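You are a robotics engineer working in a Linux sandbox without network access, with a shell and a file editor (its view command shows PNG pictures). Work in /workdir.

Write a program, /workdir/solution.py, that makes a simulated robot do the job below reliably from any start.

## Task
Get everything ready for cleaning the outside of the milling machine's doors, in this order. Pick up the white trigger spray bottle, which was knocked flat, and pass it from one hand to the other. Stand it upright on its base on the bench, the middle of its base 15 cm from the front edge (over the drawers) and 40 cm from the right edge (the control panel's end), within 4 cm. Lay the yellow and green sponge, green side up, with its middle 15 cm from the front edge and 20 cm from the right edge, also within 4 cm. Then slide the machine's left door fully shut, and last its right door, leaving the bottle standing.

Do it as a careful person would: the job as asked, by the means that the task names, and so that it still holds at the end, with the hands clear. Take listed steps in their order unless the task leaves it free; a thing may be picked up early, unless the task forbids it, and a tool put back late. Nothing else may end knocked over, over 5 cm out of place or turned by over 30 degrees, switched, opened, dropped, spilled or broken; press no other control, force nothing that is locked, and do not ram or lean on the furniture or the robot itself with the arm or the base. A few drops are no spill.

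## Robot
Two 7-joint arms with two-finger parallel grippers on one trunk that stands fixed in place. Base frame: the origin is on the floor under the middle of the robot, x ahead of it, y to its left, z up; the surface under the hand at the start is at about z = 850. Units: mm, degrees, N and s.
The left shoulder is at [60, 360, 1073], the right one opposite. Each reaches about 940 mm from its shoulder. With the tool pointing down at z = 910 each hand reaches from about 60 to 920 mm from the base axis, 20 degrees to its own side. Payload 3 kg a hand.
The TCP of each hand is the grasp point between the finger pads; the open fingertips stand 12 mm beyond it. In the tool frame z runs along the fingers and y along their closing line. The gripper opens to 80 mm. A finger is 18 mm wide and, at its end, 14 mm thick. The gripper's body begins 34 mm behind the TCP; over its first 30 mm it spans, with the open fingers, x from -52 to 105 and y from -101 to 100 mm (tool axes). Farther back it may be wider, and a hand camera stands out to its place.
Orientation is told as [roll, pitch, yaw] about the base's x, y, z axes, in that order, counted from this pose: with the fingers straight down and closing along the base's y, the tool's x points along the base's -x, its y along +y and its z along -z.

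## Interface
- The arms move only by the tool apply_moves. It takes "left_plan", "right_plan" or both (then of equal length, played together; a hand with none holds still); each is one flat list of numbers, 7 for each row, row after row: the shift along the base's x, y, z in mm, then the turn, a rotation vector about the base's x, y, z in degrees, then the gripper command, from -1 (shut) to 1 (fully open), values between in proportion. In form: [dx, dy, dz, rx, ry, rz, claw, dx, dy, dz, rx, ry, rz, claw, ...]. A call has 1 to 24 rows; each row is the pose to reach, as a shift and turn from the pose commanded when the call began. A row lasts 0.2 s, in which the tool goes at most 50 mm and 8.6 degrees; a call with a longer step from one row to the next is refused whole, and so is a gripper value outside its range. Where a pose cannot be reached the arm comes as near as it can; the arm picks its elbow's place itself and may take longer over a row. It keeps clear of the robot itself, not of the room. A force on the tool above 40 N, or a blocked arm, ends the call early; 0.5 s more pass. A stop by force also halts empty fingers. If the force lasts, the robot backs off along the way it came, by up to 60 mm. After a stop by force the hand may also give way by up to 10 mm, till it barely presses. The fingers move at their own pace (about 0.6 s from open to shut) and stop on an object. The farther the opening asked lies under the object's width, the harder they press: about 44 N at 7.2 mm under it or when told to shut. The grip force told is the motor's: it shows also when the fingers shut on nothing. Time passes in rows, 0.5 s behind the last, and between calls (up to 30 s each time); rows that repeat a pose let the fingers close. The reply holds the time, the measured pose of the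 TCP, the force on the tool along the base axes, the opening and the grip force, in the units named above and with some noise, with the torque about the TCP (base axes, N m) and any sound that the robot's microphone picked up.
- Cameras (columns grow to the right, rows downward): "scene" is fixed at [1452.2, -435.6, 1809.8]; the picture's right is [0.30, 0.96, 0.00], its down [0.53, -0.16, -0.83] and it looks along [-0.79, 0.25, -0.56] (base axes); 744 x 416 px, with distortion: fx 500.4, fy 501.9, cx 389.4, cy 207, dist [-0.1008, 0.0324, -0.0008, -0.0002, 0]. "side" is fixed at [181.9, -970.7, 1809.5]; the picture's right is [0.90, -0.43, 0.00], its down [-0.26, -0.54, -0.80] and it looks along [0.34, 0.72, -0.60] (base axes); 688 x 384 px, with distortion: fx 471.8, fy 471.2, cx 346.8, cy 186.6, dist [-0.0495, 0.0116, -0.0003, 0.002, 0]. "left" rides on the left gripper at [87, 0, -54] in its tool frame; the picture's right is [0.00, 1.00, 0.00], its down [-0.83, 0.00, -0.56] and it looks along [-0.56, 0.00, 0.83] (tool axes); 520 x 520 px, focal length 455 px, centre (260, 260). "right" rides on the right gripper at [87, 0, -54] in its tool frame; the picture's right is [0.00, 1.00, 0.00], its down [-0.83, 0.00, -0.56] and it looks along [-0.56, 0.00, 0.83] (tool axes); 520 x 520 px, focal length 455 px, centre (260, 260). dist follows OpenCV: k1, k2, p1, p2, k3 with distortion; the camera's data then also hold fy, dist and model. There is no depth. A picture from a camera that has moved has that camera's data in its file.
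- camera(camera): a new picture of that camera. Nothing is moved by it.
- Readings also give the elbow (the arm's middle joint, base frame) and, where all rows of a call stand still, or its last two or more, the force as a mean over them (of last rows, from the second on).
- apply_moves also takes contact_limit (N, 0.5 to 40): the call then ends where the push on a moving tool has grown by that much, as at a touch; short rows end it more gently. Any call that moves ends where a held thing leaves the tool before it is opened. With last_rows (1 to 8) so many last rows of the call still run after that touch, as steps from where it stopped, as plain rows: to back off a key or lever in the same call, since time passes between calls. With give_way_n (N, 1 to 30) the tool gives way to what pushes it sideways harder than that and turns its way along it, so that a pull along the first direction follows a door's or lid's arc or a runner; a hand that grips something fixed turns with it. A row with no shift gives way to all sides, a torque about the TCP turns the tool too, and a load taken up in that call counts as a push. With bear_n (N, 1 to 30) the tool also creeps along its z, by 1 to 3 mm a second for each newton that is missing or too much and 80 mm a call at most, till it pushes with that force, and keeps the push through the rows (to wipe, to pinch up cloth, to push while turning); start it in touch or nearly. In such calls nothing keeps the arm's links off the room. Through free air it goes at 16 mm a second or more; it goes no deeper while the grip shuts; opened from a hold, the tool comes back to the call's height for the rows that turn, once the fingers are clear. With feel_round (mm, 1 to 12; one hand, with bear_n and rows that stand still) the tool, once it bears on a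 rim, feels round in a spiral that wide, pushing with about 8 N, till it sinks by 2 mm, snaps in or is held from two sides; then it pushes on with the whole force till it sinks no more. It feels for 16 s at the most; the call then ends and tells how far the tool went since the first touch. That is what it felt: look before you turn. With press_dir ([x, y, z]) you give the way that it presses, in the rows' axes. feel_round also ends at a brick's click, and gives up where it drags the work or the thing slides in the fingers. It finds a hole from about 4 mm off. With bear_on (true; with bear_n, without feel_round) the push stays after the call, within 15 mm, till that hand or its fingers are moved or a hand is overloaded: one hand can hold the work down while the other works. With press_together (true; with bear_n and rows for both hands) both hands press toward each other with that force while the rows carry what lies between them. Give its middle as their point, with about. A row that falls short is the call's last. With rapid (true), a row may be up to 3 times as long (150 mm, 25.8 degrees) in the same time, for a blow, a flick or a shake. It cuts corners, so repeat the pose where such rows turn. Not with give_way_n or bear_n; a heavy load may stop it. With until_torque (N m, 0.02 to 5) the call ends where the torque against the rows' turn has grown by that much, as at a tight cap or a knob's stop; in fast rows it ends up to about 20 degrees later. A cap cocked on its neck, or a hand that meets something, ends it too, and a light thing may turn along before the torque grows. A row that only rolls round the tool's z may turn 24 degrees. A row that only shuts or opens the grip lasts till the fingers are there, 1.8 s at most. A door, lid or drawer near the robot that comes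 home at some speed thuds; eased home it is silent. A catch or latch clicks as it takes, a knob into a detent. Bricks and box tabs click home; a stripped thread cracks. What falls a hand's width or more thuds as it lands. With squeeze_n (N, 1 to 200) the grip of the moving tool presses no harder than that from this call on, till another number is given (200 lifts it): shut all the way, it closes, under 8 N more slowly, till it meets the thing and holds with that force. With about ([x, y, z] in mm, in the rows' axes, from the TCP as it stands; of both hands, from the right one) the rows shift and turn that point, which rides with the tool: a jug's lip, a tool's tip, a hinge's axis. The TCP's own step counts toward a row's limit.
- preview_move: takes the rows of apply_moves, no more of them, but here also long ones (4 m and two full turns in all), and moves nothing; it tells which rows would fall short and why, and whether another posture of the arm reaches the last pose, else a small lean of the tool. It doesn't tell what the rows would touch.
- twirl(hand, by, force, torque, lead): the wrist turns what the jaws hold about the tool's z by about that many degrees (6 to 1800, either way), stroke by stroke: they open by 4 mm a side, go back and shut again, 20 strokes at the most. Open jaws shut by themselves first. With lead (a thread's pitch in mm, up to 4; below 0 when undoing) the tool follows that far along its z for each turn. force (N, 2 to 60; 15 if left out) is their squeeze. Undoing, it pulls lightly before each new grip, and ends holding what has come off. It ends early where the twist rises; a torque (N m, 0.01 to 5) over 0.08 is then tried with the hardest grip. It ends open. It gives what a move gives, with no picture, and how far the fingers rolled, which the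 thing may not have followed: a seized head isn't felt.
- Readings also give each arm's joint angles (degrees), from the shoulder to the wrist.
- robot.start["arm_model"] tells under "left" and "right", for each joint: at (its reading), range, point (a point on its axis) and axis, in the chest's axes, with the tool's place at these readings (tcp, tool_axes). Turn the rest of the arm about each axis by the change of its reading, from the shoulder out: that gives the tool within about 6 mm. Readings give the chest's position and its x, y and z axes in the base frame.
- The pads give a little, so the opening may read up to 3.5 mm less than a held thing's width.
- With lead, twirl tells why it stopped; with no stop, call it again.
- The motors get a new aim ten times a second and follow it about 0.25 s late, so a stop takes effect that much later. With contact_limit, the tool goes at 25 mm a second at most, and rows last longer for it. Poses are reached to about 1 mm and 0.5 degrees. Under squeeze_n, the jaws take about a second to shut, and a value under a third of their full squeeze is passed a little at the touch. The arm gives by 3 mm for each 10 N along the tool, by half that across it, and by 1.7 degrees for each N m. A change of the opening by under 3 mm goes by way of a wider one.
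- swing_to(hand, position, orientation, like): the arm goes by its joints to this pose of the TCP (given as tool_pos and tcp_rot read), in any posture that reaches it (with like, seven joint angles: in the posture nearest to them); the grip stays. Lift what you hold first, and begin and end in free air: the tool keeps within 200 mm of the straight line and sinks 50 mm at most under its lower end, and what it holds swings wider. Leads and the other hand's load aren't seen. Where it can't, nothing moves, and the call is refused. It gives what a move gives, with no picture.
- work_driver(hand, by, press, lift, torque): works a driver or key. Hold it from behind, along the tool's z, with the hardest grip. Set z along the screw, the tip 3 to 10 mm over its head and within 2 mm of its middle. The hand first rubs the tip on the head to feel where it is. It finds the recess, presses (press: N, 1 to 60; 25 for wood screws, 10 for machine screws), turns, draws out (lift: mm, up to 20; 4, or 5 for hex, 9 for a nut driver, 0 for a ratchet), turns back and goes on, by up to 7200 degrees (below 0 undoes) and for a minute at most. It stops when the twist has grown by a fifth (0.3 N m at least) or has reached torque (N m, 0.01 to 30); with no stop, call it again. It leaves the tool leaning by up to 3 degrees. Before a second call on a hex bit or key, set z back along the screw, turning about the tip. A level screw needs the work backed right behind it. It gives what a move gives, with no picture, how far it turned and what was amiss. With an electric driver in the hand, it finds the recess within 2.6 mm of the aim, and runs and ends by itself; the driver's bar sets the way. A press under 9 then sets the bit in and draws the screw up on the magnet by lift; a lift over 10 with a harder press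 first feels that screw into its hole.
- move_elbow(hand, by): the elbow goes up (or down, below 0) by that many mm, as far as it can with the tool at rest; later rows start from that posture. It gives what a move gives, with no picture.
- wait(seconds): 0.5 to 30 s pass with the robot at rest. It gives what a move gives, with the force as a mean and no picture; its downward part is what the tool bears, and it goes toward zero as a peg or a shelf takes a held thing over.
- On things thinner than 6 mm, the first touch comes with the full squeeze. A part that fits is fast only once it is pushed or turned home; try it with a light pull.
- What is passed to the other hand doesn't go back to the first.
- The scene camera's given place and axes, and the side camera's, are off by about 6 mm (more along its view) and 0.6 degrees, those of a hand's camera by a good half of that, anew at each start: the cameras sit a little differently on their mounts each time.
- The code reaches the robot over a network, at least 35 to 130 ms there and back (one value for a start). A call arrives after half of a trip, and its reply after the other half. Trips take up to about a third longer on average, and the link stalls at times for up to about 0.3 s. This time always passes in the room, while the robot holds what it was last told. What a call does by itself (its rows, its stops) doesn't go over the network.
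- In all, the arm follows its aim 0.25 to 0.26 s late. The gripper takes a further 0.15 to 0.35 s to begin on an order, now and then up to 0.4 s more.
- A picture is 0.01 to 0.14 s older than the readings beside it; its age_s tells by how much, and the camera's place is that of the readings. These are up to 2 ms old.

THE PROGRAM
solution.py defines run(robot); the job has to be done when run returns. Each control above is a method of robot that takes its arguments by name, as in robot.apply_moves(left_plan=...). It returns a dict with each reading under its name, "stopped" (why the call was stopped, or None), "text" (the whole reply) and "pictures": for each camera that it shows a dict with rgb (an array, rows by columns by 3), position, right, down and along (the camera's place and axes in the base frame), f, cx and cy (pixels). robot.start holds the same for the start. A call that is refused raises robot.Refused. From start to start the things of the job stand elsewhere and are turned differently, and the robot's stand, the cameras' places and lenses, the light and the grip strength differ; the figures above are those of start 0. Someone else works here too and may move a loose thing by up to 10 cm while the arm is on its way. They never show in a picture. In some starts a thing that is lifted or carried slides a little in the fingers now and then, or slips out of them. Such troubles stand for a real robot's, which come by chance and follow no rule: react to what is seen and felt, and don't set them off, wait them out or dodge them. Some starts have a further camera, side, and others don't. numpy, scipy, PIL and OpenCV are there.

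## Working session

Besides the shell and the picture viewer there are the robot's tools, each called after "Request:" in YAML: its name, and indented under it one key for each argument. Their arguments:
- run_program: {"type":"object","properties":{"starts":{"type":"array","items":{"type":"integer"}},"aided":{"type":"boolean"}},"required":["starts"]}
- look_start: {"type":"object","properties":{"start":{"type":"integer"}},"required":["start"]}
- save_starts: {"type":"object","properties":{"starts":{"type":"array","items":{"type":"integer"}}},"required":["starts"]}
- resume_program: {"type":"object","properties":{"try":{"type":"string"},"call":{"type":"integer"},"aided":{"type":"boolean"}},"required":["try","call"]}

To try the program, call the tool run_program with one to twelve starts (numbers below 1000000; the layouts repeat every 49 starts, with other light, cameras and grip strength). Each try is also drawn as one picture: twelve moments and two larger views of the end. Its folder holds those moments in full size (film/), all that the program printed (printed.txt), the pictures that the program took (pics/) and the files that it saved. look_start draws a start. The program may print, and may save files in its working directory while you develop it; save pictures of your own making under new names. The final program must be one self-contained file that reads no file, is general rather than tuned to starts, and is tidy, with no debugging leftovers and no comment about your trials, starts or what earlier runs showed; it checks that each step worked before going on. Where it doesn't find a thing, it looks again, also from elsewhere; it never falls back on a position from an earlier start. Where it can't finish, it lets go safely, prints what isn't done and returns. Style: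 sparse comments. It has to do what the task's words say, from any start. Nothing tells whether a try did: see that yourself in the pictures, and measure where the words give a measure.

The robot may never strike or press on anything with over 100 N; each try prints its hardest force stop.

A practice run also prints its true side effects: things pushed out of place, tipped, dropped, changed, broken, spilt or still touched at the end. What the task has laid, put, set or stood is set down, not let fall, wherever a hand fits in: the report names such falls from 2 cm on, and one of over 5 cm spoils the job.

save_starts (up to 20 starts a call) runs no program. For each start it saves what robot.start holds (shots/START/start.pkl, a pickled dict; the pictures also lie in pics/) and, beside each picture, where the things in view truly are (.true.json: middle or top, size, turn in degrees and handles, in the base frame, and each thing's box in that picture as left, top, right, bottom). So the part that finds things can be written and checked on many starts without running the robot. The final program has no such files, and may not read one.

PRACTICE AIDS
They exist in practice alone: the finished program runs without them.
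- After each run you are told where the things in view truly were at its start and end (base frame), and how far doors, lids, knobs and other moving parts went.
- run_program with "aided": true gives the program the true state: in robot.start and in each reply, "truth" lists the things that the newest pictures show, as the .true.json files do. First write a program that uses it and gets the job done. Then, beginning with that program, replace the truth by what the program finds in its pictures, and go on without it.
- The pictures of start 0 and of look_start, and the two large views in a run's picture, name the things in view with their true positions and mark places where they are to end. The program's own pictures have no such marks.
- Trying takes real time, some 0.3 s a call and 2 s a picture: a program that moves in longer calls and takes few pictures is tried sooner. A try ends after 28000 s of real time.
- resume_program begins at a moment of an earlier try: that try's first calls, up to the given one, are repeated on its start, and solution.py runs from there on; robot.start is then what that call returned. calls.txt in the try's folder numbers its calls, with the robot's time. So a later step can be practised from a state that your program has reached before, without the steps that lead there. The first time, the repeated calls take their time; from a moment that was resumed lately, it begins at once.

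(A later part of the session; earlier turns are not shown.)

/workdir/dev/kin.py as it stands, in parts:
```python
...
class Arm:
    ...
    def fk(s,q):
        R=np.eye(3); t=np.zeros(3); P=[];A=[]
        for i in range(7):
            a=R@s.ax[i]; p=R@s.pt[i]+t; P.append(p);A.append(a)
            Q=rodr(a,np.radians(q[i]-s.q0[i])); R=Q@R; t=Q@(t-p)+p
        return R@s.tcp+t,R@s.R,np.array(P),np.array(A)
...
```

```bash
cd /workdir; ls; ls dev; cat dev/lib0.py; cat dev/kin.py; cat dev/e5.py
```

```text
dev
pics
runs
shots
solution.py
start0
e1.py
e2.py
e3.py
e4.py
e5.py
kin.py
lib0.py
m1.png
m2.png
mont.py
rect.py
summ.py
t.py
t2.py
import numpy as np, cv2, pickle, time
from scipy.spatial.transform import Rotation as Rot

DOWN = np.diag([-1.0, 1.0, -1.0])
def rpy_to_R(rpy): return Rot.from_euler('xyz', rpy, degrees=True).as_matrix() @ DOWN
def R_to_rpy(R): return Rot.from_matrix(R @ DOWN).as_euler('xyz', degrees=True)
def turn(axis, deg):
    a=np.asarray(axis,float); return Rot.from_rotvec(a/np.linalg.norm(a)*np.radians(deg)).as_matrix()
def unit(v):
    v=np.asarray(v,float); return v/np.linalg.norm(v)
def frame(z, y):
    z=unit(z); y=np.asarray(y,float); y=unit(y-z*(y@z)); return np.column_stack([np.cross(y,z),y,z])

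class Bot:
    def __init__(s, robot):
        s.r=robot; s.st=robot.start; s.grip={h:robot.start[h+'_width']/40-1 for h in('left','right')}
        for h in s.grip: s.grip[h]=min(1,s.grip[h]) if robot.start[h+'_grip_force']<5 else -1
        s.n=0
    def pose(s,h): return np.array(s.st[h+'_tool_pos'],float), rpy_to_R(s.st[h+'_tcp_rot'])
    def show(s,tag=''):
        st=s.st
        print(tag,'t',st['time_s'],'stopped',st['stopped'])
        for h in('left','right'):
            print('   ',h,st[h+'_tool_pos'],st[h+'_tcp_rot'],'F',st[h+'_wrist_force'],'M',st[h+'_moment'],'w',st[h+'_width'],st[h+'_grip_force'],'q',st[h+'_joint angles'])
    def move(s, goals, step=40, ang=7, hold=0, **kw):
        for it in range(6):
            d={}; n=1
            for h,(p,R) in goals.items():
                p0,R0=s.pose(h)
                dp=np.asarray(p,float)-p0; rv=Rot.from_matrix(R@R0.T).as_rotvec(degrees=True)
                d[h]=(dp,rv); n=max(n,int(np.ceil(max(np.linalg.norm(dp)/step,np.linalg.norm(rv)/ang))))
            m=min(n,24-hold)
            plans={h+'_plan':[float(x) for k in list(range(1,m+1))+[m]*hold for x in (*(dp*k/n),*(rv*k/n),s.grip[h])] for h,(dp,rv) in d.items()}
            s.st=s.r.apply_moves(**plans,**kw)
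            if s.st['stopped'] or m==n: break
        return s.st
    def claw(s,h,v,rows=5,**kw):
        s.grip[h]=v
        s.st=s.r.apply_moves(**{h+'_plan':[0,0,0,0,0,0,v]*rows},**kw)
    def snap(s,cam,name):
        st=s.r.camera(camera=cam)
        p=st['pictures'][cam]
        pickle.dump({k:p[k] for k in p},open(f'{name}.pkl','wb'))
        cv2.imwrite(f'{name}.png',p['rgb'][...,::-1])
        return p
import numpy as np
from scipy.spatial.transform import Rotation as Rot
def rodr(a,t):
    K=np.array([[0,-a[2],a[1]],[a[2],0,-a[0]],[-a[1],a[0],0]])
    return np.eye(3)+np.sin(t)*K+(1-np.cos(t))*K@K
class Arm:
    def __init__(s,start,h):
        m=start['arm_model'][h]; c=np.array(start['chest position'])
        s.q0=np.array(m['at']); s.ax=np.array(m['axis']); s.ax/=np.linalg.norm(s.ax,axis=1)[:,None]; s.pt=np.array(m['point'])+c
        s.tcp=np.array(m['tcp'])+c; s.R=np.array(m['tool_axes']).T; s.lo,s.hi=np.array(m['range']).T
    def fk(s,q):
        R=np.eye(3); t=np.zeros(3); P=[];A=[]
        for i in range(7):
            a=R@s.ax[i]; p=R@s.pt[i]+t; P.append(p);A.append(a)
            Q=rodr(a,np.radians(q[i]-s.q0[i])); R=Q@R; t=Q@(t-p)+p
        return R@s.tcp+t,R@s.R,np.array(P),np.array(A)
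    def ik(s,p,R,q,it=60):
        q=np.array(q,float)
        for k in range(it):
            t,Rt,P,A=s.fk(q)
            e=np.r_[p-t,200*Rot.from_matrix(R@Rt.T).as_rotvec()]
            if np.linalg.norm(e)<0.3: break
            J=np.vstack([np.cross(A,t-P).T,200*A.T])
            w=np.clip(np.minimum(q-s.lo,s.hi-q)/15,0.02,1)
            dq=np.degrees(w*(J.T@np.linalg.solve((J*w)@J.T+100*np.eye(6),e)))
            q=np.clip(q+dq*min(1,15/max(1e-9,np.abs(dq).max())),s.lo,s.hi)
        return q,np.linalg.norm(e)
def get(st,name):
    for t in st['truth']:
        if t['name']==name: return t
def Rn(head,pitch): return turn([0,0,1],head)@turn([0,1,0],-pitch)@DOWN
def run(robot):
    b=Bot(robot)
    def log(tag):
        st=b.st; t=get(st,'spray bottle'); s=get(st,'sponge')
        I=lambda v:[int(round(x)) for x in v]
        print(tag,st['time_s'],'B',I(t['centre']),t['yaw'],t['tilt'],'S',I(s['centre']),'L',I(st['left_tool_pos']),st['left_wrist_force'][2],st['left_width'],st['left_grip_force'],'R',I(st['right_tool_pos']),st['right_wrist_force'][2],st['right_width'],(st['stopped'] or '')[:150],[l for l in st['text'].split('\n') if 'hear' in l or 'short' in l])
    def mv(tag,g,**k): b.move(g,**k); log(tag)
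    be=np.array(get(b.st,'loading bench')['top']); G=be+[-155,-225,0]; GS=be+[-155,-425,0]
    def neckp():
        t=get(b.st,'spray bottle'); a=np.radians(t['yaw']+90); ax=np.array([np.cos(a),np.sin(a),0]); u=np.array([-np.sin(a),np.cos(a),0])
        return np.array(t['centre'])-57*ax-2*u,ax,t['yaw']-90
    log('0')
    b.grip['left']=0.4
    mv('a',{'left':([450,280,1150],Rn(-70,0)),'right':([400,-350,1300],Rn(0,0))})
    for dz in(200,100,60):
        neck,ax,hd=neckp(); mv('b',{'left':(neck+[0,0,dz],Rn(hd,0))})
    neck,ax,hd=neckp(); mv('b',{'left':(neck+[0,0,55],Rn(hd,0))})
    mv('c',{'left':(neck+[0,0,1],Rn(hd,0))},step=15,contact_limit=8)
    b.claw('left',-1); log('grip')
    for z,ph,back in((928,0,-3),(971,15,0),(1006,30,10),(1031,45,25),(1055,62,40),(1090,80,40)):
        p=neck+ax*back; p[2]=z
        mv('up',{'left':(p,Rn(hd,ph))},step=15,ang=5)
    mv('f',{'left':(np.r_[p[:2]+[0,-50],1092],Rn(-115,88))},step=20,ang=5)
    H=G+[0,50,242]
    mv('g',{'left':(H+[0,150,0],Rn(-90,98))},step=20,ang=5)
    mv('h',{'left':(H,Rn(-90,90))},step=20,ang=5,hold=4)
    if b.st['left_width']<10:
        b.snap('side','lost'); b.snap('scene','lost2'); return
    b.grip['right']=0.3
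    mv('i',{'right':(H+[0,0,130],Rn(0,0))})
    mv('j',{'right':(H+[0,0,62],Rn(0,0))},step=15,contact_limit=6)
    b.claw('right',-1); log('k')
    b.claw('left',0.05); log('l')
    mv('m',{'left':(H+[0,100,0],Rn(-90,90))},step=20)
    b.st=b.r.wait(seconds=1); log('wait')
    mv('n',{'right':(G+[0,0,275],Rn(0,0))},step=15)
    mv('o',{'right':(G+[0,0,235],Rn(0,0))},step=3,contact_limit=4)
    b.claw('right',0.6); log('p')
    mv('q',{'right':(G+[0,-50,450],Rn(0,0))},step=20)
    mv('r',{'left':(H+[0,150,150],Rn(-90,45))})
    def spp():
        s=get(b.st,'sponge'); c=np.array(s['corners']); e=c[1]-c[0]
        if np.linalg.norm(e[:2])<75: e=c[2]-c[1]
        return np.array(s['centre']),np.degrees(np.arctan2(e[1],e[0]))%180-180
    b.grip['left']=1
    for dz in(330,200,100,60):
        c,hd=spp(); 
        if c[1]-G[1]<150: return
        mv('s',{'left':(c+[0,0,dz],Rn(hd,0))})
    mv('t',{'left':(c+[0,0,2],Rn(hd,0))},step=15,contact_limit=8)
    b.claw('left',-1,squeeze_n=15); log('grip')
    mv('u',{'left':(c+[0,0,60],Rn(hd,0))},step=15)
    mv('v',{'left':(c+[0,150,60],Rn(hd,0))},step=15)
    mv('w',{'left':(c+[0,0,60],Rn(hd,0))},step=15)
    mv('x',{'left':(c+[0,0,-5],Rn(hd,0))},step=10,contact_limit=4)
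    b.claw('left',1); log('y')
    mv('z',{'left':(c+[0,0,100],Rn(hd,0))},step=15)
```

```bash
cd /workdir; cat dev/rect.py dev/mont.py dev/summ.py; ls runs | head -50; ls shots/0 shots/0/pics; cat shots/0/pics/*scene.true.json | head -c 5000
```

```text
import numpy as np, cv2, pickle
def project(p,X):
    d=np.asarray(X,float)-p['position']
    z=d@p['along']; x=d@p['right']/z; y=d@p['down']/z
    if 'dist' in p:
        k1,k2,p1,p2,k3=p['dist']; r2=x*x+y*y; k=1+k1*r2+k2*r2*r2
        x,y=x*k+2*p1*x*y+p2*(r2+2*x*x), y*k+p1*(r2+2*y*y)+2*p2*x*y
    return np.stack([p['cx']+p['f']*x,p['cy']+p.get('fy',p['f'])*y],-1)
def rect(p,o,u,v,ur,vr,s,grid=10):
    U,V=np.meshgrid(np.arange(ur[0],ur[1],1/s),np.arange(vr[0],vr[1],1/s))
    X=np.array(o)+U[...,None]*np.array(u)+V[...,None]*np.array(v)
    m=project(p,X).astype(np.float32)-0.5
    im=cv2.remap(p['rgb'][...,::-1].copy(),m[...,0],m[...,1],cv2.INTER_CUBIC)
    if grid:
        ov=im.copy()
        for a in range(int(np.ceil(ur[0]/grid))*grid,ur[1],grid):
            c=int((a-ur[0])*s); cv2.line(ov,(c,0),(c,9999),(0,0,255) if a%(5*grid)==0 else (255,128,0),1)
        for a in range(int(np.ceil(vr[0]/grid))*grid,vr[1],grid):
            c=int((a-vr[0])*s); cv2.line(ov,(0,c),(9999,c),(0,0,255) if a%(5*grid)==0 else (255,128,0),1)
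        im=cv2.addWeighted(im,0.7,ov,0.3,0)
        for a in range(int(np.ceil(ur[0]/grid/5))*grid*5,ur[1],grid*5): cv2.putText(im,str(a),(int((a-ur[0])*s)+2,12),0,0.45,(0,255,255),1)
        for a in range(int(np.ceil(vr[0]/grid/5))*grid*5,vr[1],grid*5): cv2.putText(im,str(a),(0,int((a-vr[0])*s)-2),0,0.45,(0,255,255),1)
    return im
def L(f): return pickle.load(open(f,'rb'))
import sys, cv2, numpy as np
def mont(files,cols,w,h,out):
    ims=[]
    for f in files:
        im=cv2.imread(f)
        if im is None: im=np.zeros((h,w,3),np.uint8)
        im=cv2.resize(im,(w,h),interpolation=cv2.INTER_AREA)
        cv2.putText(im,f[-32:],(3,12),0,0.4,(0,255,255),1)
        ims.append(im)
    while len(ims)%cols: ims.append(np.zeros((h,w,3),np.uint8))
    cv2.imwrite(out,np.vstack([np.hstack(ims[i:i+cols]) for i in range(0,len(ims),cols)]))
if __name__=='__main__':
    mont(sys.argv[5:],int(sys.argv[2]),int(sys.argv[3]),int(sys.argv[4]),sys.argv[1])
import pickle, json, glob, numpy as np, sys, os
ids=sorted(int(d) for d in os.listdir('shots'))
for i in ids:
    s=pickle.load(open(f'shots/{i}/start.pkl','rb'))
    T={}
    for f in glob.glob(f'shots/{i}/pics/*.true.json'):
        for t in json.load(open(f))['things']: T[t['name']]=t
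    b=T.get('spray bottle'); be=T.get('loading bench'); sp=T.get('sponge'); l=T.get('left sliding door'); r=T.get('right sliding door')
    o=np.array(be['top'])*[1,1,0]
    c=np.array(sp['corners']); e=c[1]-c[0]
    I=lambda v:[int(x) for x in v]
    print(i, 'bench',I(be['top']),be['yaw'],'bot',I(b['centre']-o),b['yaw'],b['tilt'],'sp',I(sp['centre']-o),int(np.degrees(np.arctan2(e[1],e[0]))%180),sp['top_z'],'L',I(l['handles'][0]-o),l['now'],'R',I(r['handles'][0]-o),r['now'],len(s['pictures']))
004_start0
005_start0
006_start0
007_start11
008_start1
008_start10
008_start12
008_start14
008_start16
008_start17
008_start18
008_start20
008_start21
008_start22
008_start23
008_start3
shots/0:
pics
start.pkl

shots/0/pics:
000_left.json
000_left.png
000_left.true.json
000_right.json
000_right.png
000_right.true.json
000_scene.json
000_scene.png
000_scene.true.json
000_side.json
000_side.png
000_side.true.json
{"time_s": 0.0, "things": [{"name": "spray bottle", "centre": [413.0, 311.0, 877.0], "size": [111.0, 58.0, 270.0], "yaw": -51.0, "tilt": 91, "foot_top_z": [845.0, 910.0], "box": [477, 210, 567, 260]}, {"name": "loading bench", "top": [535.0, 75.0, 850.0], "size": [1200.0, 580.0], "yaw": -90.0}, {"name": "sponge", "centre": [416.0, 57.0, 866.0], "corners": [[469.0, 68.0, 853.0], [386.0, 101.0, 853.0], [363.0, 46.0, 867.0], [446.0, 13.0, 879.0]], "top_z": 882.0, "box": [432, 238, 455, 267]}, {"name": "left sliding door", "centre": [969.0, 491.0, 1372.0], "handles": [[878.0, 314.0, 1160.0]], "moves": "slides", "axis": [0.0, 1.0, 0.0], "now": 353.0, "shut_open": [0.0, 353.0], "box": [618, 105, 785, 405]}, {"name": "right sliding door", "centre": [969.0, -626.0, 1372.0], "handles": [[878.0, -454.0, 1160.0]], "moves": "slides", "axis": [0.0, -1.0, 0.0], "now": 353.0, "shut_open":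 [0.0, 353.0], "box": [-4, -24, 312, 437]}]}
```

```bash
cd /workdir; python3 dev/summ.py
```

```text
0 bench [535, 75, 850] -90.0 bot [-122, 236, 877] -51.0 91 sp [-119, -18, 866] 158 882.0 L [343, 239, 1160] 353.0 R [343, -529, 1160] 353.0 4
1 bench [535, 125, 850] -90.0 bot [-122, 236, 877] -51.0 91 sp [-109, 44, 866] 135 882.0 L [343, 238, 1160] 353.0 R [343, -529, 1160] 353.0 4
2 bench [535, 25, 850] -90.0 bot [-122, 236, 877] -51.0 91 sp [-51, -109, 866] 150 882.0 L [343, 239, 1160] 353.0 R [343, -529, 1160] 353.0 4
3 bench [535, 125, 850] -90.0 bot [-122, 236, 877] -51.0 91 sp [-137, -79, 866] 105 882.0 L [343, 239, 1160] 353.0 R [343, -529, 1160] 353.0 4
4 bench [535, 75, 850] -90.0 bot [-122, 236, 877] -51.0 91 sp [-54, -97, 866] 161 882.0 L [343, 239, 1160] 353.0 R [343, -529, 1160] 353.0 4
5 bench [535, 175, 850] -90.0 bot [-122, 236, 877] -51.0 91 sp [-71, -101, 866] 153 882.0 L [343, 238, 1160] 353.0 R [343, -529, 1160] 353.0 4
6 bench [535, 125, 850] -90.0 bot [-122, 236, 877] -51.0 91 sp [-15, -72, 866] 141 882.0 L [343, 238, 1160] 353.0 R [343, -529, 1160] 353.0 4
7 bench [535, 125, 850] -90.0 bot [-122, 236, 877] -51.0 91 sp [-3, -92, 866] 141 882.0 L [343, 238, 1160] 353.0 R [343, -529, 1160] 353.0 4
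8 bench [535, 75, 850] -90.0 bot [-122, 236, 877] -51.0 91 sp [57, -109, 866] 162 882.0 L [343, 239, 1160] 353.0 R [343, -529, 1160] 353.0 4
9 bench [585, 75, 850] -90.0 bot [-97, 251, 877] -55.0 91 sp [-60, 159, 866] 100 882.0 L [343, 238, 1160] 353.0 R [343, -529, 1160] 353.0 4
10 bench [535, 125, 850] -90.0 bot [-122, 236, 877] -51.0 91 sp [-86, 60, 866] 173 882.0 L [343, 238, 1160] 353.0 R [343, -529, 1160] 353.0 4
11 bench [585, 75, 850] -90.0 bot [-122, 236, 877] -51.0 91 sp [-83, -49, 866] 93 882.0 L [343, 238, 1160] 353.0 R [343, -529, 1160] 353.0 4
12 bench [585, 75, 850] -90.0 bot [-122, 236, 877] -51.0 91 sp [-131, -8, 866] 94 882.0 L [343, 238, 1160] 353.0 R [343, -529, 1160] 353.0 4
13 bench [585, 75, 850] -90.0 bot [-122, 236, 877] -51.0 91 sp [-153, -26, 866] 96 882.0 L [343, 239, 1160] 353.0 R [343, -529, 1160] 353.0 4
14 bench [585, 125, 850] -90.0 bot [-122, 236, 877] -51.0 91 sp [-139, -59, 866] 178 882.0 L [343, 239, 1160] 353.0 R [343, -529, 1160] 353.0 4
15 bench [535, 75, 850] -90.0 bot [-122, 236, 877] -51.0 91 sp [-106, -91, 866] 105 882.0 L [343, 239, 1160] 353.0 R [343, -529, 1160] 353.0 4
16 bench [585, 125, 850] -90.0 bot [-122, 236, 877] -51.0 91 sp [-148, -18, 866] 104 882.0 L [343, 238, 1160] 353.0 R [343, -529, 1160] 353.0 4
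17 bench [535, 175, 850] -90.0 bot [-122, 236, 877] -51.0 91 sp [-188, -28, 866] 144 882.0 L [343, 239, 1160] 353.0 R [343, -529, 1160] 353.0 4
18 bench [585, 125, 850] -90.0 bot [-122, 236, 877] -51.0 91 sp [-104, -21, 866] 161 882.0 L [343, 238, 1160] 353.0 R [343, -529, 1160] 353.0 4
19 bench [535, 75, 850] -90.0 bot [-122, 236, 877] -51.0 91 sp [-144, -56, 866] 153 882.0 L [343, 238, 1160] 353.0 R [343, -529, 1160] 353.0 4
20 bench [535, 125, 850] -90.0 bot [-122, 236, 877] -51.0 91 sp [-114, 34, 866] 155 882.0 L [343, 238, 1160] 353.0 R [343, -529, 1160] 353.0 4
21 bench [535, 125, 850] -90.0 bot [-122, 236, 877] -51.0 91 sp [-147, -3, 866] 173 882.0 L [343, 239, 1160] 353.0 R [343, -529, 1160] 353.0 4
22 bench [535, 125, 850] -90.0 bot [-122, 236, 877] -51.0 91 sp [-113, -35, 866] 107 882.0 L [343, 239, 1160] 353.0 R [343, -529, 1160] 353.0 4
23 bench [585, 125, 850] -90.0 bot [-122, 236, 877] -51.0 91 sp [-102, -20, 866] 126 882.0 L [343, 238, 1160] 353.0 R [343, -529, 1160] 353.0 4
24 bench [535, 125, 850] -90.0 bot [-122, 236, 877] -51.0 91 sp [7, -122, 866] 162 882.0 L [343, 239, 1160] 353.0 R [343, -529, 1160] 353.0 4
25 bench [535, 175, 850] -90.0 bot [-122, 236, 877] -51.0 91 sp [-61, 119, 866] 144 882.0 L [343, 239, 1160] 353.0 R [343, -529, 1160] 353.0 4
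26 bench [535, 125, 850] -90.0 bot [-122, 236, 877] -51.0 91 sp [-147, 69, 866] 120 882.0 L [343, 238, 1160] 353.0 R [343, -529, 1160] 353.0 4
27 bench [535, 75, 850] -90.0 bot [-122, 236, 877] -51.0 91 sp [67, -96, 866] 106 882.0 L [343, 239, 1160] 353.0 R [343, -529, 1160] 353.0 4
28 bench [535, 125, 850] -90.0 bot [-122, 236, 877] -51.0 91 sp [31, -111, 866] 113 882.0 L [343, 239, 1160] 353.0 R [343, -529, 1160] 353.0 4
29 bench [535, 125, 850] -90.0 bot [-122, 236, 877] -51.0 91 sp [-124, -106, 866] 176 882.0 L [343, 239, 1160] 353.0 R [343, -529, 1160] 353.0 4
30 bench [535, 125, 850] -90.0 bot [-122, 236, 877] -51.0 91 sp [77, -85, 866] 168 882.0 L [343, 238, 1160] 353.0 R [343, -529, 1160] 353.0 4
31 bench [535, 125, 850] -90.0 bot [-122, 236, 877] -51.0 91 sp [-49, -90, 866] 150 882.0 L [343, 239, 1160] 353.0 R [343, -529, 1160] 353.0 4
32 bench [535, 125, 850] -90.0 bot [-122, 236, 877] -51.0 91 sp [-78, -102, 866] 174 882.0 L [343, 239, 1160] 353.0 R [343, -529, 1160] 353.0 4
33 bench [535, 125, 850] -90.0 bot [-122, 236, 877] -51.0 91 sp [-131, -98, 866] 118 882.0 L [343, 239, 1160] 353.0 R [343, -529, 1160] 353.0 4
34 bench [535, 125, 850] -90.0 bot [-122, 236, 877] -51.0 91 sp [1, -120, 866] 171 882.0 L [343, 238, 1160] 353.0 R [343, -529, 1160] 353.0 4
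35 bench [535, 75, 850] -90.0 bot [-122, 236, 877] -51.0 91 sp [-111, -45, 866] 121 882.0 L [343, 239, 1160] 353.0 R [343, -529, 1160] 353.0 4
36 bench [535, 125, 850] -90.0 bot [-122, 236, 877] -51.0 91 sp [-125, 26, 866] 96 882.0 L [343, 238, 1160] 353.0 R [343, -529, 1160] 353.0 4
37 bench [535, 125, 850] -90.0 bot [-122, 236, 877] -51.0 91 sp [-163, -58, 866] 94 882.0 L [343, 238, 1160] 353.0 R [343, -529, 1160] 353.0 4
38 bench [535, 175, 850] -90.0 bot [-122, 236, 877] -51.0 91 sp [53, -88, 866] 120 882.0 L [343, 238, 1160] 353.0 R [343, -529, 1160] 353.0 4
39 bench [535, 75, 850] -90.0 bot [-122, 236, 877] -51.0 91 sp [-114, 59, 866] 91 882.0 L [343, 238, 1160] 353.0 R [343, -529, 1160] 353.0 4
40 bench [585, 75, 850] -90.0 bot [-122, 236, 877] -51.0 91 sp [-99, -104, 866] 110 882.0 L [343, 239, 1160] 353.0 R [343, -529, 1160] 353.0 4
41 bench [535, 125, 850] -90.0 bot [-122, 236, 877] -51.0 91 sp [-91, -89, 866] 93 882.0 L [343, 238, 1160] 353.0 R [343, -529, 1160] 353.0 4
42 bench [535, 125, 850] -90.0 bot [-122, 236, 877] -51.0 91 sp [-24, -104, 866] 101 882.0 L [343, 238, 1160] 353.0 R [343, -529, 1160] 353.0 4
43 bench [585, 125, 850] -90.0 bot [-122, 236, 877] -51.0 91 sp [-113, -42, 866] 157 882.0 L [343, 239, 1160] 353.0 R [343, -529, 1160] 353.0 4
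44 bench [535, 175, 850] -90.0 bot [-122, 236, 877] -51.0 91 sp [-44, -128, 866] 174 882.0 L [343, 239, 1160] 353.0 R [343, -529, 1160] 353.0 4
45 bench [535, 75, 850] -90.0 bot [-122, 236, 877] -51.0 91 sp [-48, -101, 866] 146 882.0 L [343, 239, 1160] 353.0 R [343, -529, 1160] 353.0 4
46 bench [535, 125, 850] -90.0 bot [-122, 236, 877] -51.0 91 sp [-123, -69, 866] 108 882.0 L [343, 239, 1160] 353.0 R [343, -529, 1160] 353.0 4
47 bench [535, 75, 850] -90.0 bot [-122, 236, 877] -51.0 91 sp [-58, -79, 866] 129 882.0 L [343, 238, 1160] 353.0 R [343, -529, 1160] 353.0 4
48 bench [585, 175, 850] -90.0 bot [-122, 236, 877] -51.0 91 sp [-147, -100, 866] 151 882.0 L [343, 239, 1160] 353.0 R [343, -529, 1160] 353.0 4
49 bench [535, 75, 850] -90.0 bot [-122, 236, 877] -51.0 91 sp [-119, -18, 866] 158 882.0 L [343, 239, 1160] 353.0 R [343, -529, 1160] 353.0 4
50 bench [535, 125, 850] -90.0 bot [-122, 236, 877] -51.0 91 sp [-109, 44, 866] 135 882.0 L [343, 239, 1160] 353.0 R [343, -529, 1160] 353.0 4
51 bench [535, 25, 850] -90.0 bot [-122, 236, 877] -51.0 91 sp [-51, -109, 866] 150 882.0 L [343, 238, 1160] 353.0 R [343, -529, 1160] 353.0 4
58 bench [585, 75, 850] -90.0 bot [-97, 251, 877] -55.0 91 sp [-60, 159, 866] 100 882.0 L [343, 238, 1160] 353.0 R [343, -529, 1160] 353.0 4
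```

View /workdir/start0/pics/000_scene.png

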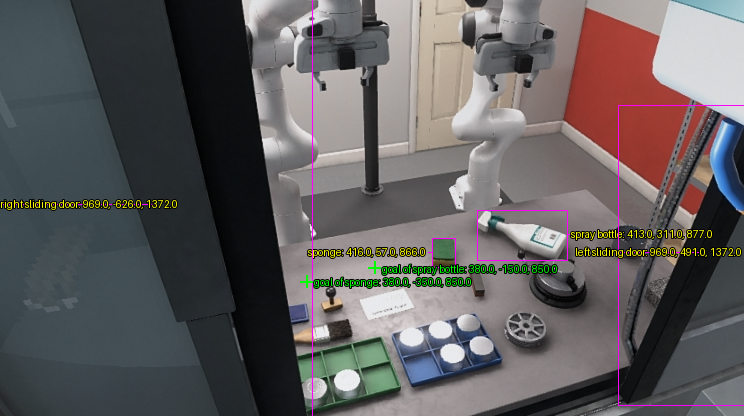

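```bash
cd /workdir; ls runs/004_start0 runs/005_start0 runs/006_start0 runs/007_start11; python3 dev/mont.py dev/m1.png 3 520 520 runs/004_start0/a_l.png runs/004_start0/a_r.png runs/004_start0/b_l.png runs/004_start0/b_r.png runs/004_start0/c_l.png shots/0/pics/000_left.png
```

```text
runs/004_start0:
a_l.pkl
a_l.png
a_r.pkl
a_r.png
b_l.pkl
b_l.png
b_r.pkl
b_r.png
c_l.pkl
c_l.png
calls.txt
d_l.pkl
d_l.png
d_r.pkl
d_r.png
e_l.pkl
e_l.png
e_r.pkl
e_r.png
f_d.pkl
f_d.png
f_l.pkl
f_l.png
f_r.pkl
f_r.png
f_s.pkl
f_s.png
film
film.png
pics
printed.txt
solution.py

runs/005_start0:
b_l.pkl
b_l.png
c_r.pkl
c_r.png
calls.txt
d_l.pkl
d_l.png
d_r.pkl
d_r.png
e_l.pkl
e_l.png
e_r.pkl
e_r.png
film
film.png
g_l.pkl
g_l.png
g_r.pkl
g_r.png
i_d.pkl
i_d.png
i_r.pkl
i_r.png
i_s.pkl
i_s.png
pics
printed.txt
solution.py

runs/006_start0:
calls.txt
film
film.png
i_l.pkl
i_l.png
i_r.pkl
i_r.png
j_d.pkl
j_d.png
j_r.pkl
j_r.png
j_s.pkl
j_s.png
m_l.pkl
m_l.png
m_r.pkl
m_r.png
pics
printed.txt
q_l.pkl
q_l.png
q_r.pkl
q_r.png
solution.py

runs/007_start11:
calls.txt
film
film.png
left_a.pkl
left_a.png
left_b.pkl
left_b.png
left_c.pkl
left_c.png
left_e.pkl
left_e.png
left_es.pkl
left_es.png
left_g.pkl
left_g.png
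pics
printed.txt
right_a.pkl
right_a.png
right_b.pkl
right_b.png
right_c.pkl
right_c.png
right_e.pkl
right_e.png
right_es.pkl
right_es.png
right_g.pkl
right_g.png
solution.py
```

View /workdir/dev/m1.png

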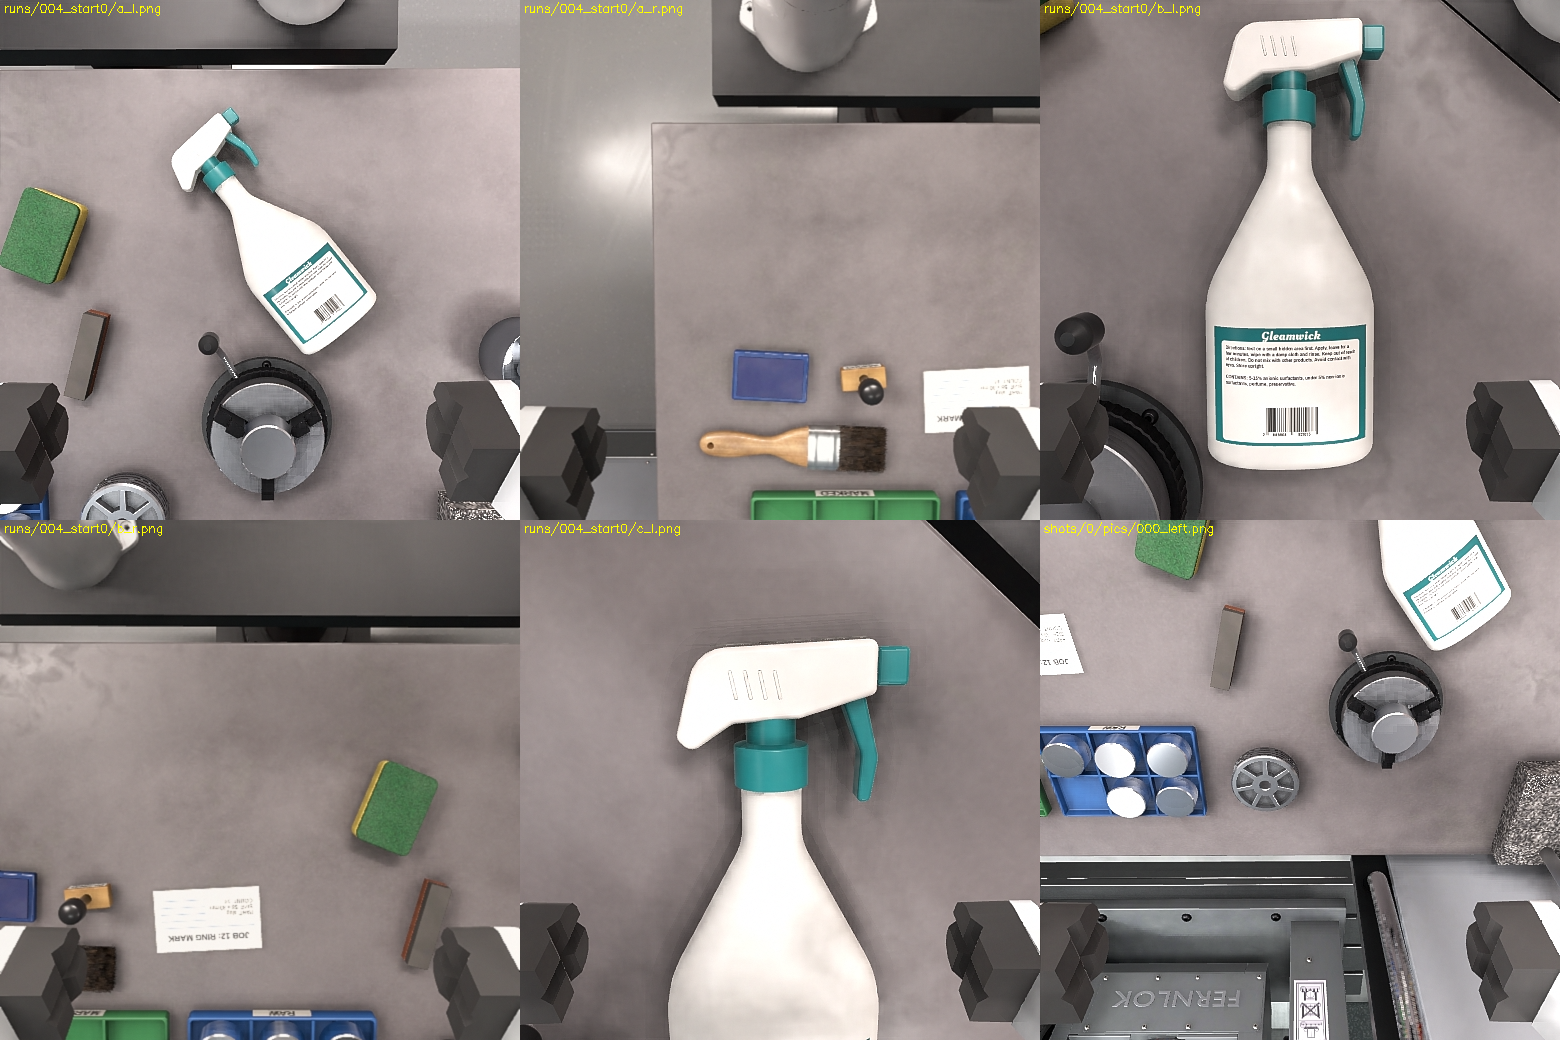

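```bash
cd /workdir; python3 -c "
import pickle,numpy as np,sys
sys.path.insert(0,'dev')
from kin import *
np.set_printoptions(precision=1,suppress=True,linewidth=150)
s=pickle.load(open('shots/0/start.pkl','rb'))
for h in ('left','right'):
    a=Arm(s,h); t,R,P,A=a.fk([0,0,0,90,0,90,0]); print(h,t); print(R); print(np.c_[P,A*100]); print(a.lo,a.hi)
for i in range(0,52,6):
    s=pickle.load(open(f'shots/{i}/start.pkl','rb')); print(i,s['left_tool_pos'],s['left_tcp_rot'],s['right_tool_pos'],s['right_tcp_rot'],s['pictures']['left']['f'],s['pictures']['right']['f'],s['pictures']['left']['rgb'].shape, list(s['pictures']['left'].keys()))
"
python3 dev/mont.py dev/m1.png 8 240 240 $(for i in $(seq 1 40); do echo shots/$i/pics/000_left.png; done)
```

```text
left [ 614.5  360.  1264.6]
[[-1.  0.  0.]
 [ 0.  1.  0.]
 [-0.  0. -1.]]
[[  60.   360.  1073.     0.     0.  -100. ]
 [  60.   360.  1073.     0.   100.     0. ]
 [  60.   360.  1389.    -0.     0.  -100. ]
 [ 142.5  360.  1389.     0.   100.    -0. ]
 [ 526.5  359.9 1471.6 -100.     0.    -0. ]
 [ 526.5  359.9 1471.6    0.   100.     0. ]
 [ 614.5  360.  1364.6   -0.    -0.   100. ]]
[-164.  -99. -164.    6. -164.  -33. -209.] [164.  99. 164. 174. 164. 179. 119.]
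right [ 614.5 -360.1 1264.5]
[[-1. -0. -0.]
 [-0.  1. -0.]
 [ 0. -0. -1.]]
[[  60.  -360.  1073.     0.     0.   100. ]
 [  60.  -360.  1073.    -0.   100.     0. ]
 [  60.  -360.  1389.    -0.     0.   100. ]
 [ 142.5 -360.  1389.1    0.   100.    -0. ]
 [ 526.5 -360.1 1471.5  100.    -0.    -0. ]
 [ 526.5 -360.1 1471.5    0.   100.    -0. ]
 [ 614.4 -360.1 1364.5   -0.    -0.  -100. ]]
[-164.  -99. -164.    6. -164.  -33. -209.] [164.  99. 164. 174. 164. 179. 119.]
0 [447.5, 187.6, 1378.9] [0.0, 0.0, 0.0] [432.8, -219.5, 1421.3] [0.0, 0.0, 0.0] 454.9 454.9 (520, 520, 3) ['position', 'right', 'down', 'along', 'f', 'cx', 'cy', 'age_s', 'rgb']
6 [391.9, 122.1, 1406.5] [0.0, 0.0, 0.0] [477.4, -267.9, 1407.6] [0.0, 0.0, 0.0] 454.9 454.9 (520, 520, 3) ['position', 'right', 'down', 'along', 'f', 'cx', 'cy', 'age_s', 'rgb']
12 [317.7, 109.0, 1441.7] [0.0, 0.0, 0.0] [497.8, -227.3, 1338.2] [0.0, 0.0, 0.0] 454.9 454.9 (520, 520, 3) ['position', 'right', 'down', 'along', 'f', 'cx', 'cy', 'age_s', 'rgb']
18 [443.3, 197.3, 1409.1] [0.0, 0.0, 0.0] [459.3, -156.5, 1374.6] [0.0, 0.0, 0.0] 454.9 454.9 (520, 520, 3) ['position', 'right', 'down', 'along', 'f', 'cx', 'cy', 'age_s', 'rgb']
24 [459.9, 154.1, 1357.8] [0.0, 0.0, 0.0] [495.8, -178.3, 1379.9] [0.0, 0.0, 0.0] 454.9 454.9 (520, 520, 3) ['position', 'right', 'down', 'along', 'f', 'cx', 'cy', 'age_s', 'rgb']
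30 [455.6, 166.7, 1359.0] [0.0, 0.0, 0.0] [456.4, -164.6, 1386.6] [0.0, 0.0, 0.0] 454.9 454.9 (520, 520, 3) ['position', 'right', 'down', 'along', 'f', 'cx', 'cy', 'age_s', 'rgb']
36 [384.0, 144.9, 1437.9] [0.0, 0.0, 0.0] [436.2, -212.5, 1339.4] [0.0, 0.0, 0.0] 454.9 454.9 (520, 520, 3) ['position', 'right', 'down', 'along', 'f', 'cx', 'cy', 'age_s', 'rgb']
42 [443.6, 196.4, 1347.9] [0.0, 0.0, 0.0] [443.4, -196.6, 1405.7] [0.0, 0.0, 0.0] 454.9 454.9 (520, 520, 3) ['position', 'right', 'down', 'along', 'f', 'cx', 'cy', 'age_s', 'rgb']
48 [450.0, 181.1, 1403.6] [0.0, 0.0, 0.0] [469.4, -122.9, 1374.9] [0.0, 0.0, 0.0] 454.9 454.9 (520, 520, 3) ['position', 'right', 'down', 'along', 'f', 'cx', 'cy', 'age_s', 'rgb']
```

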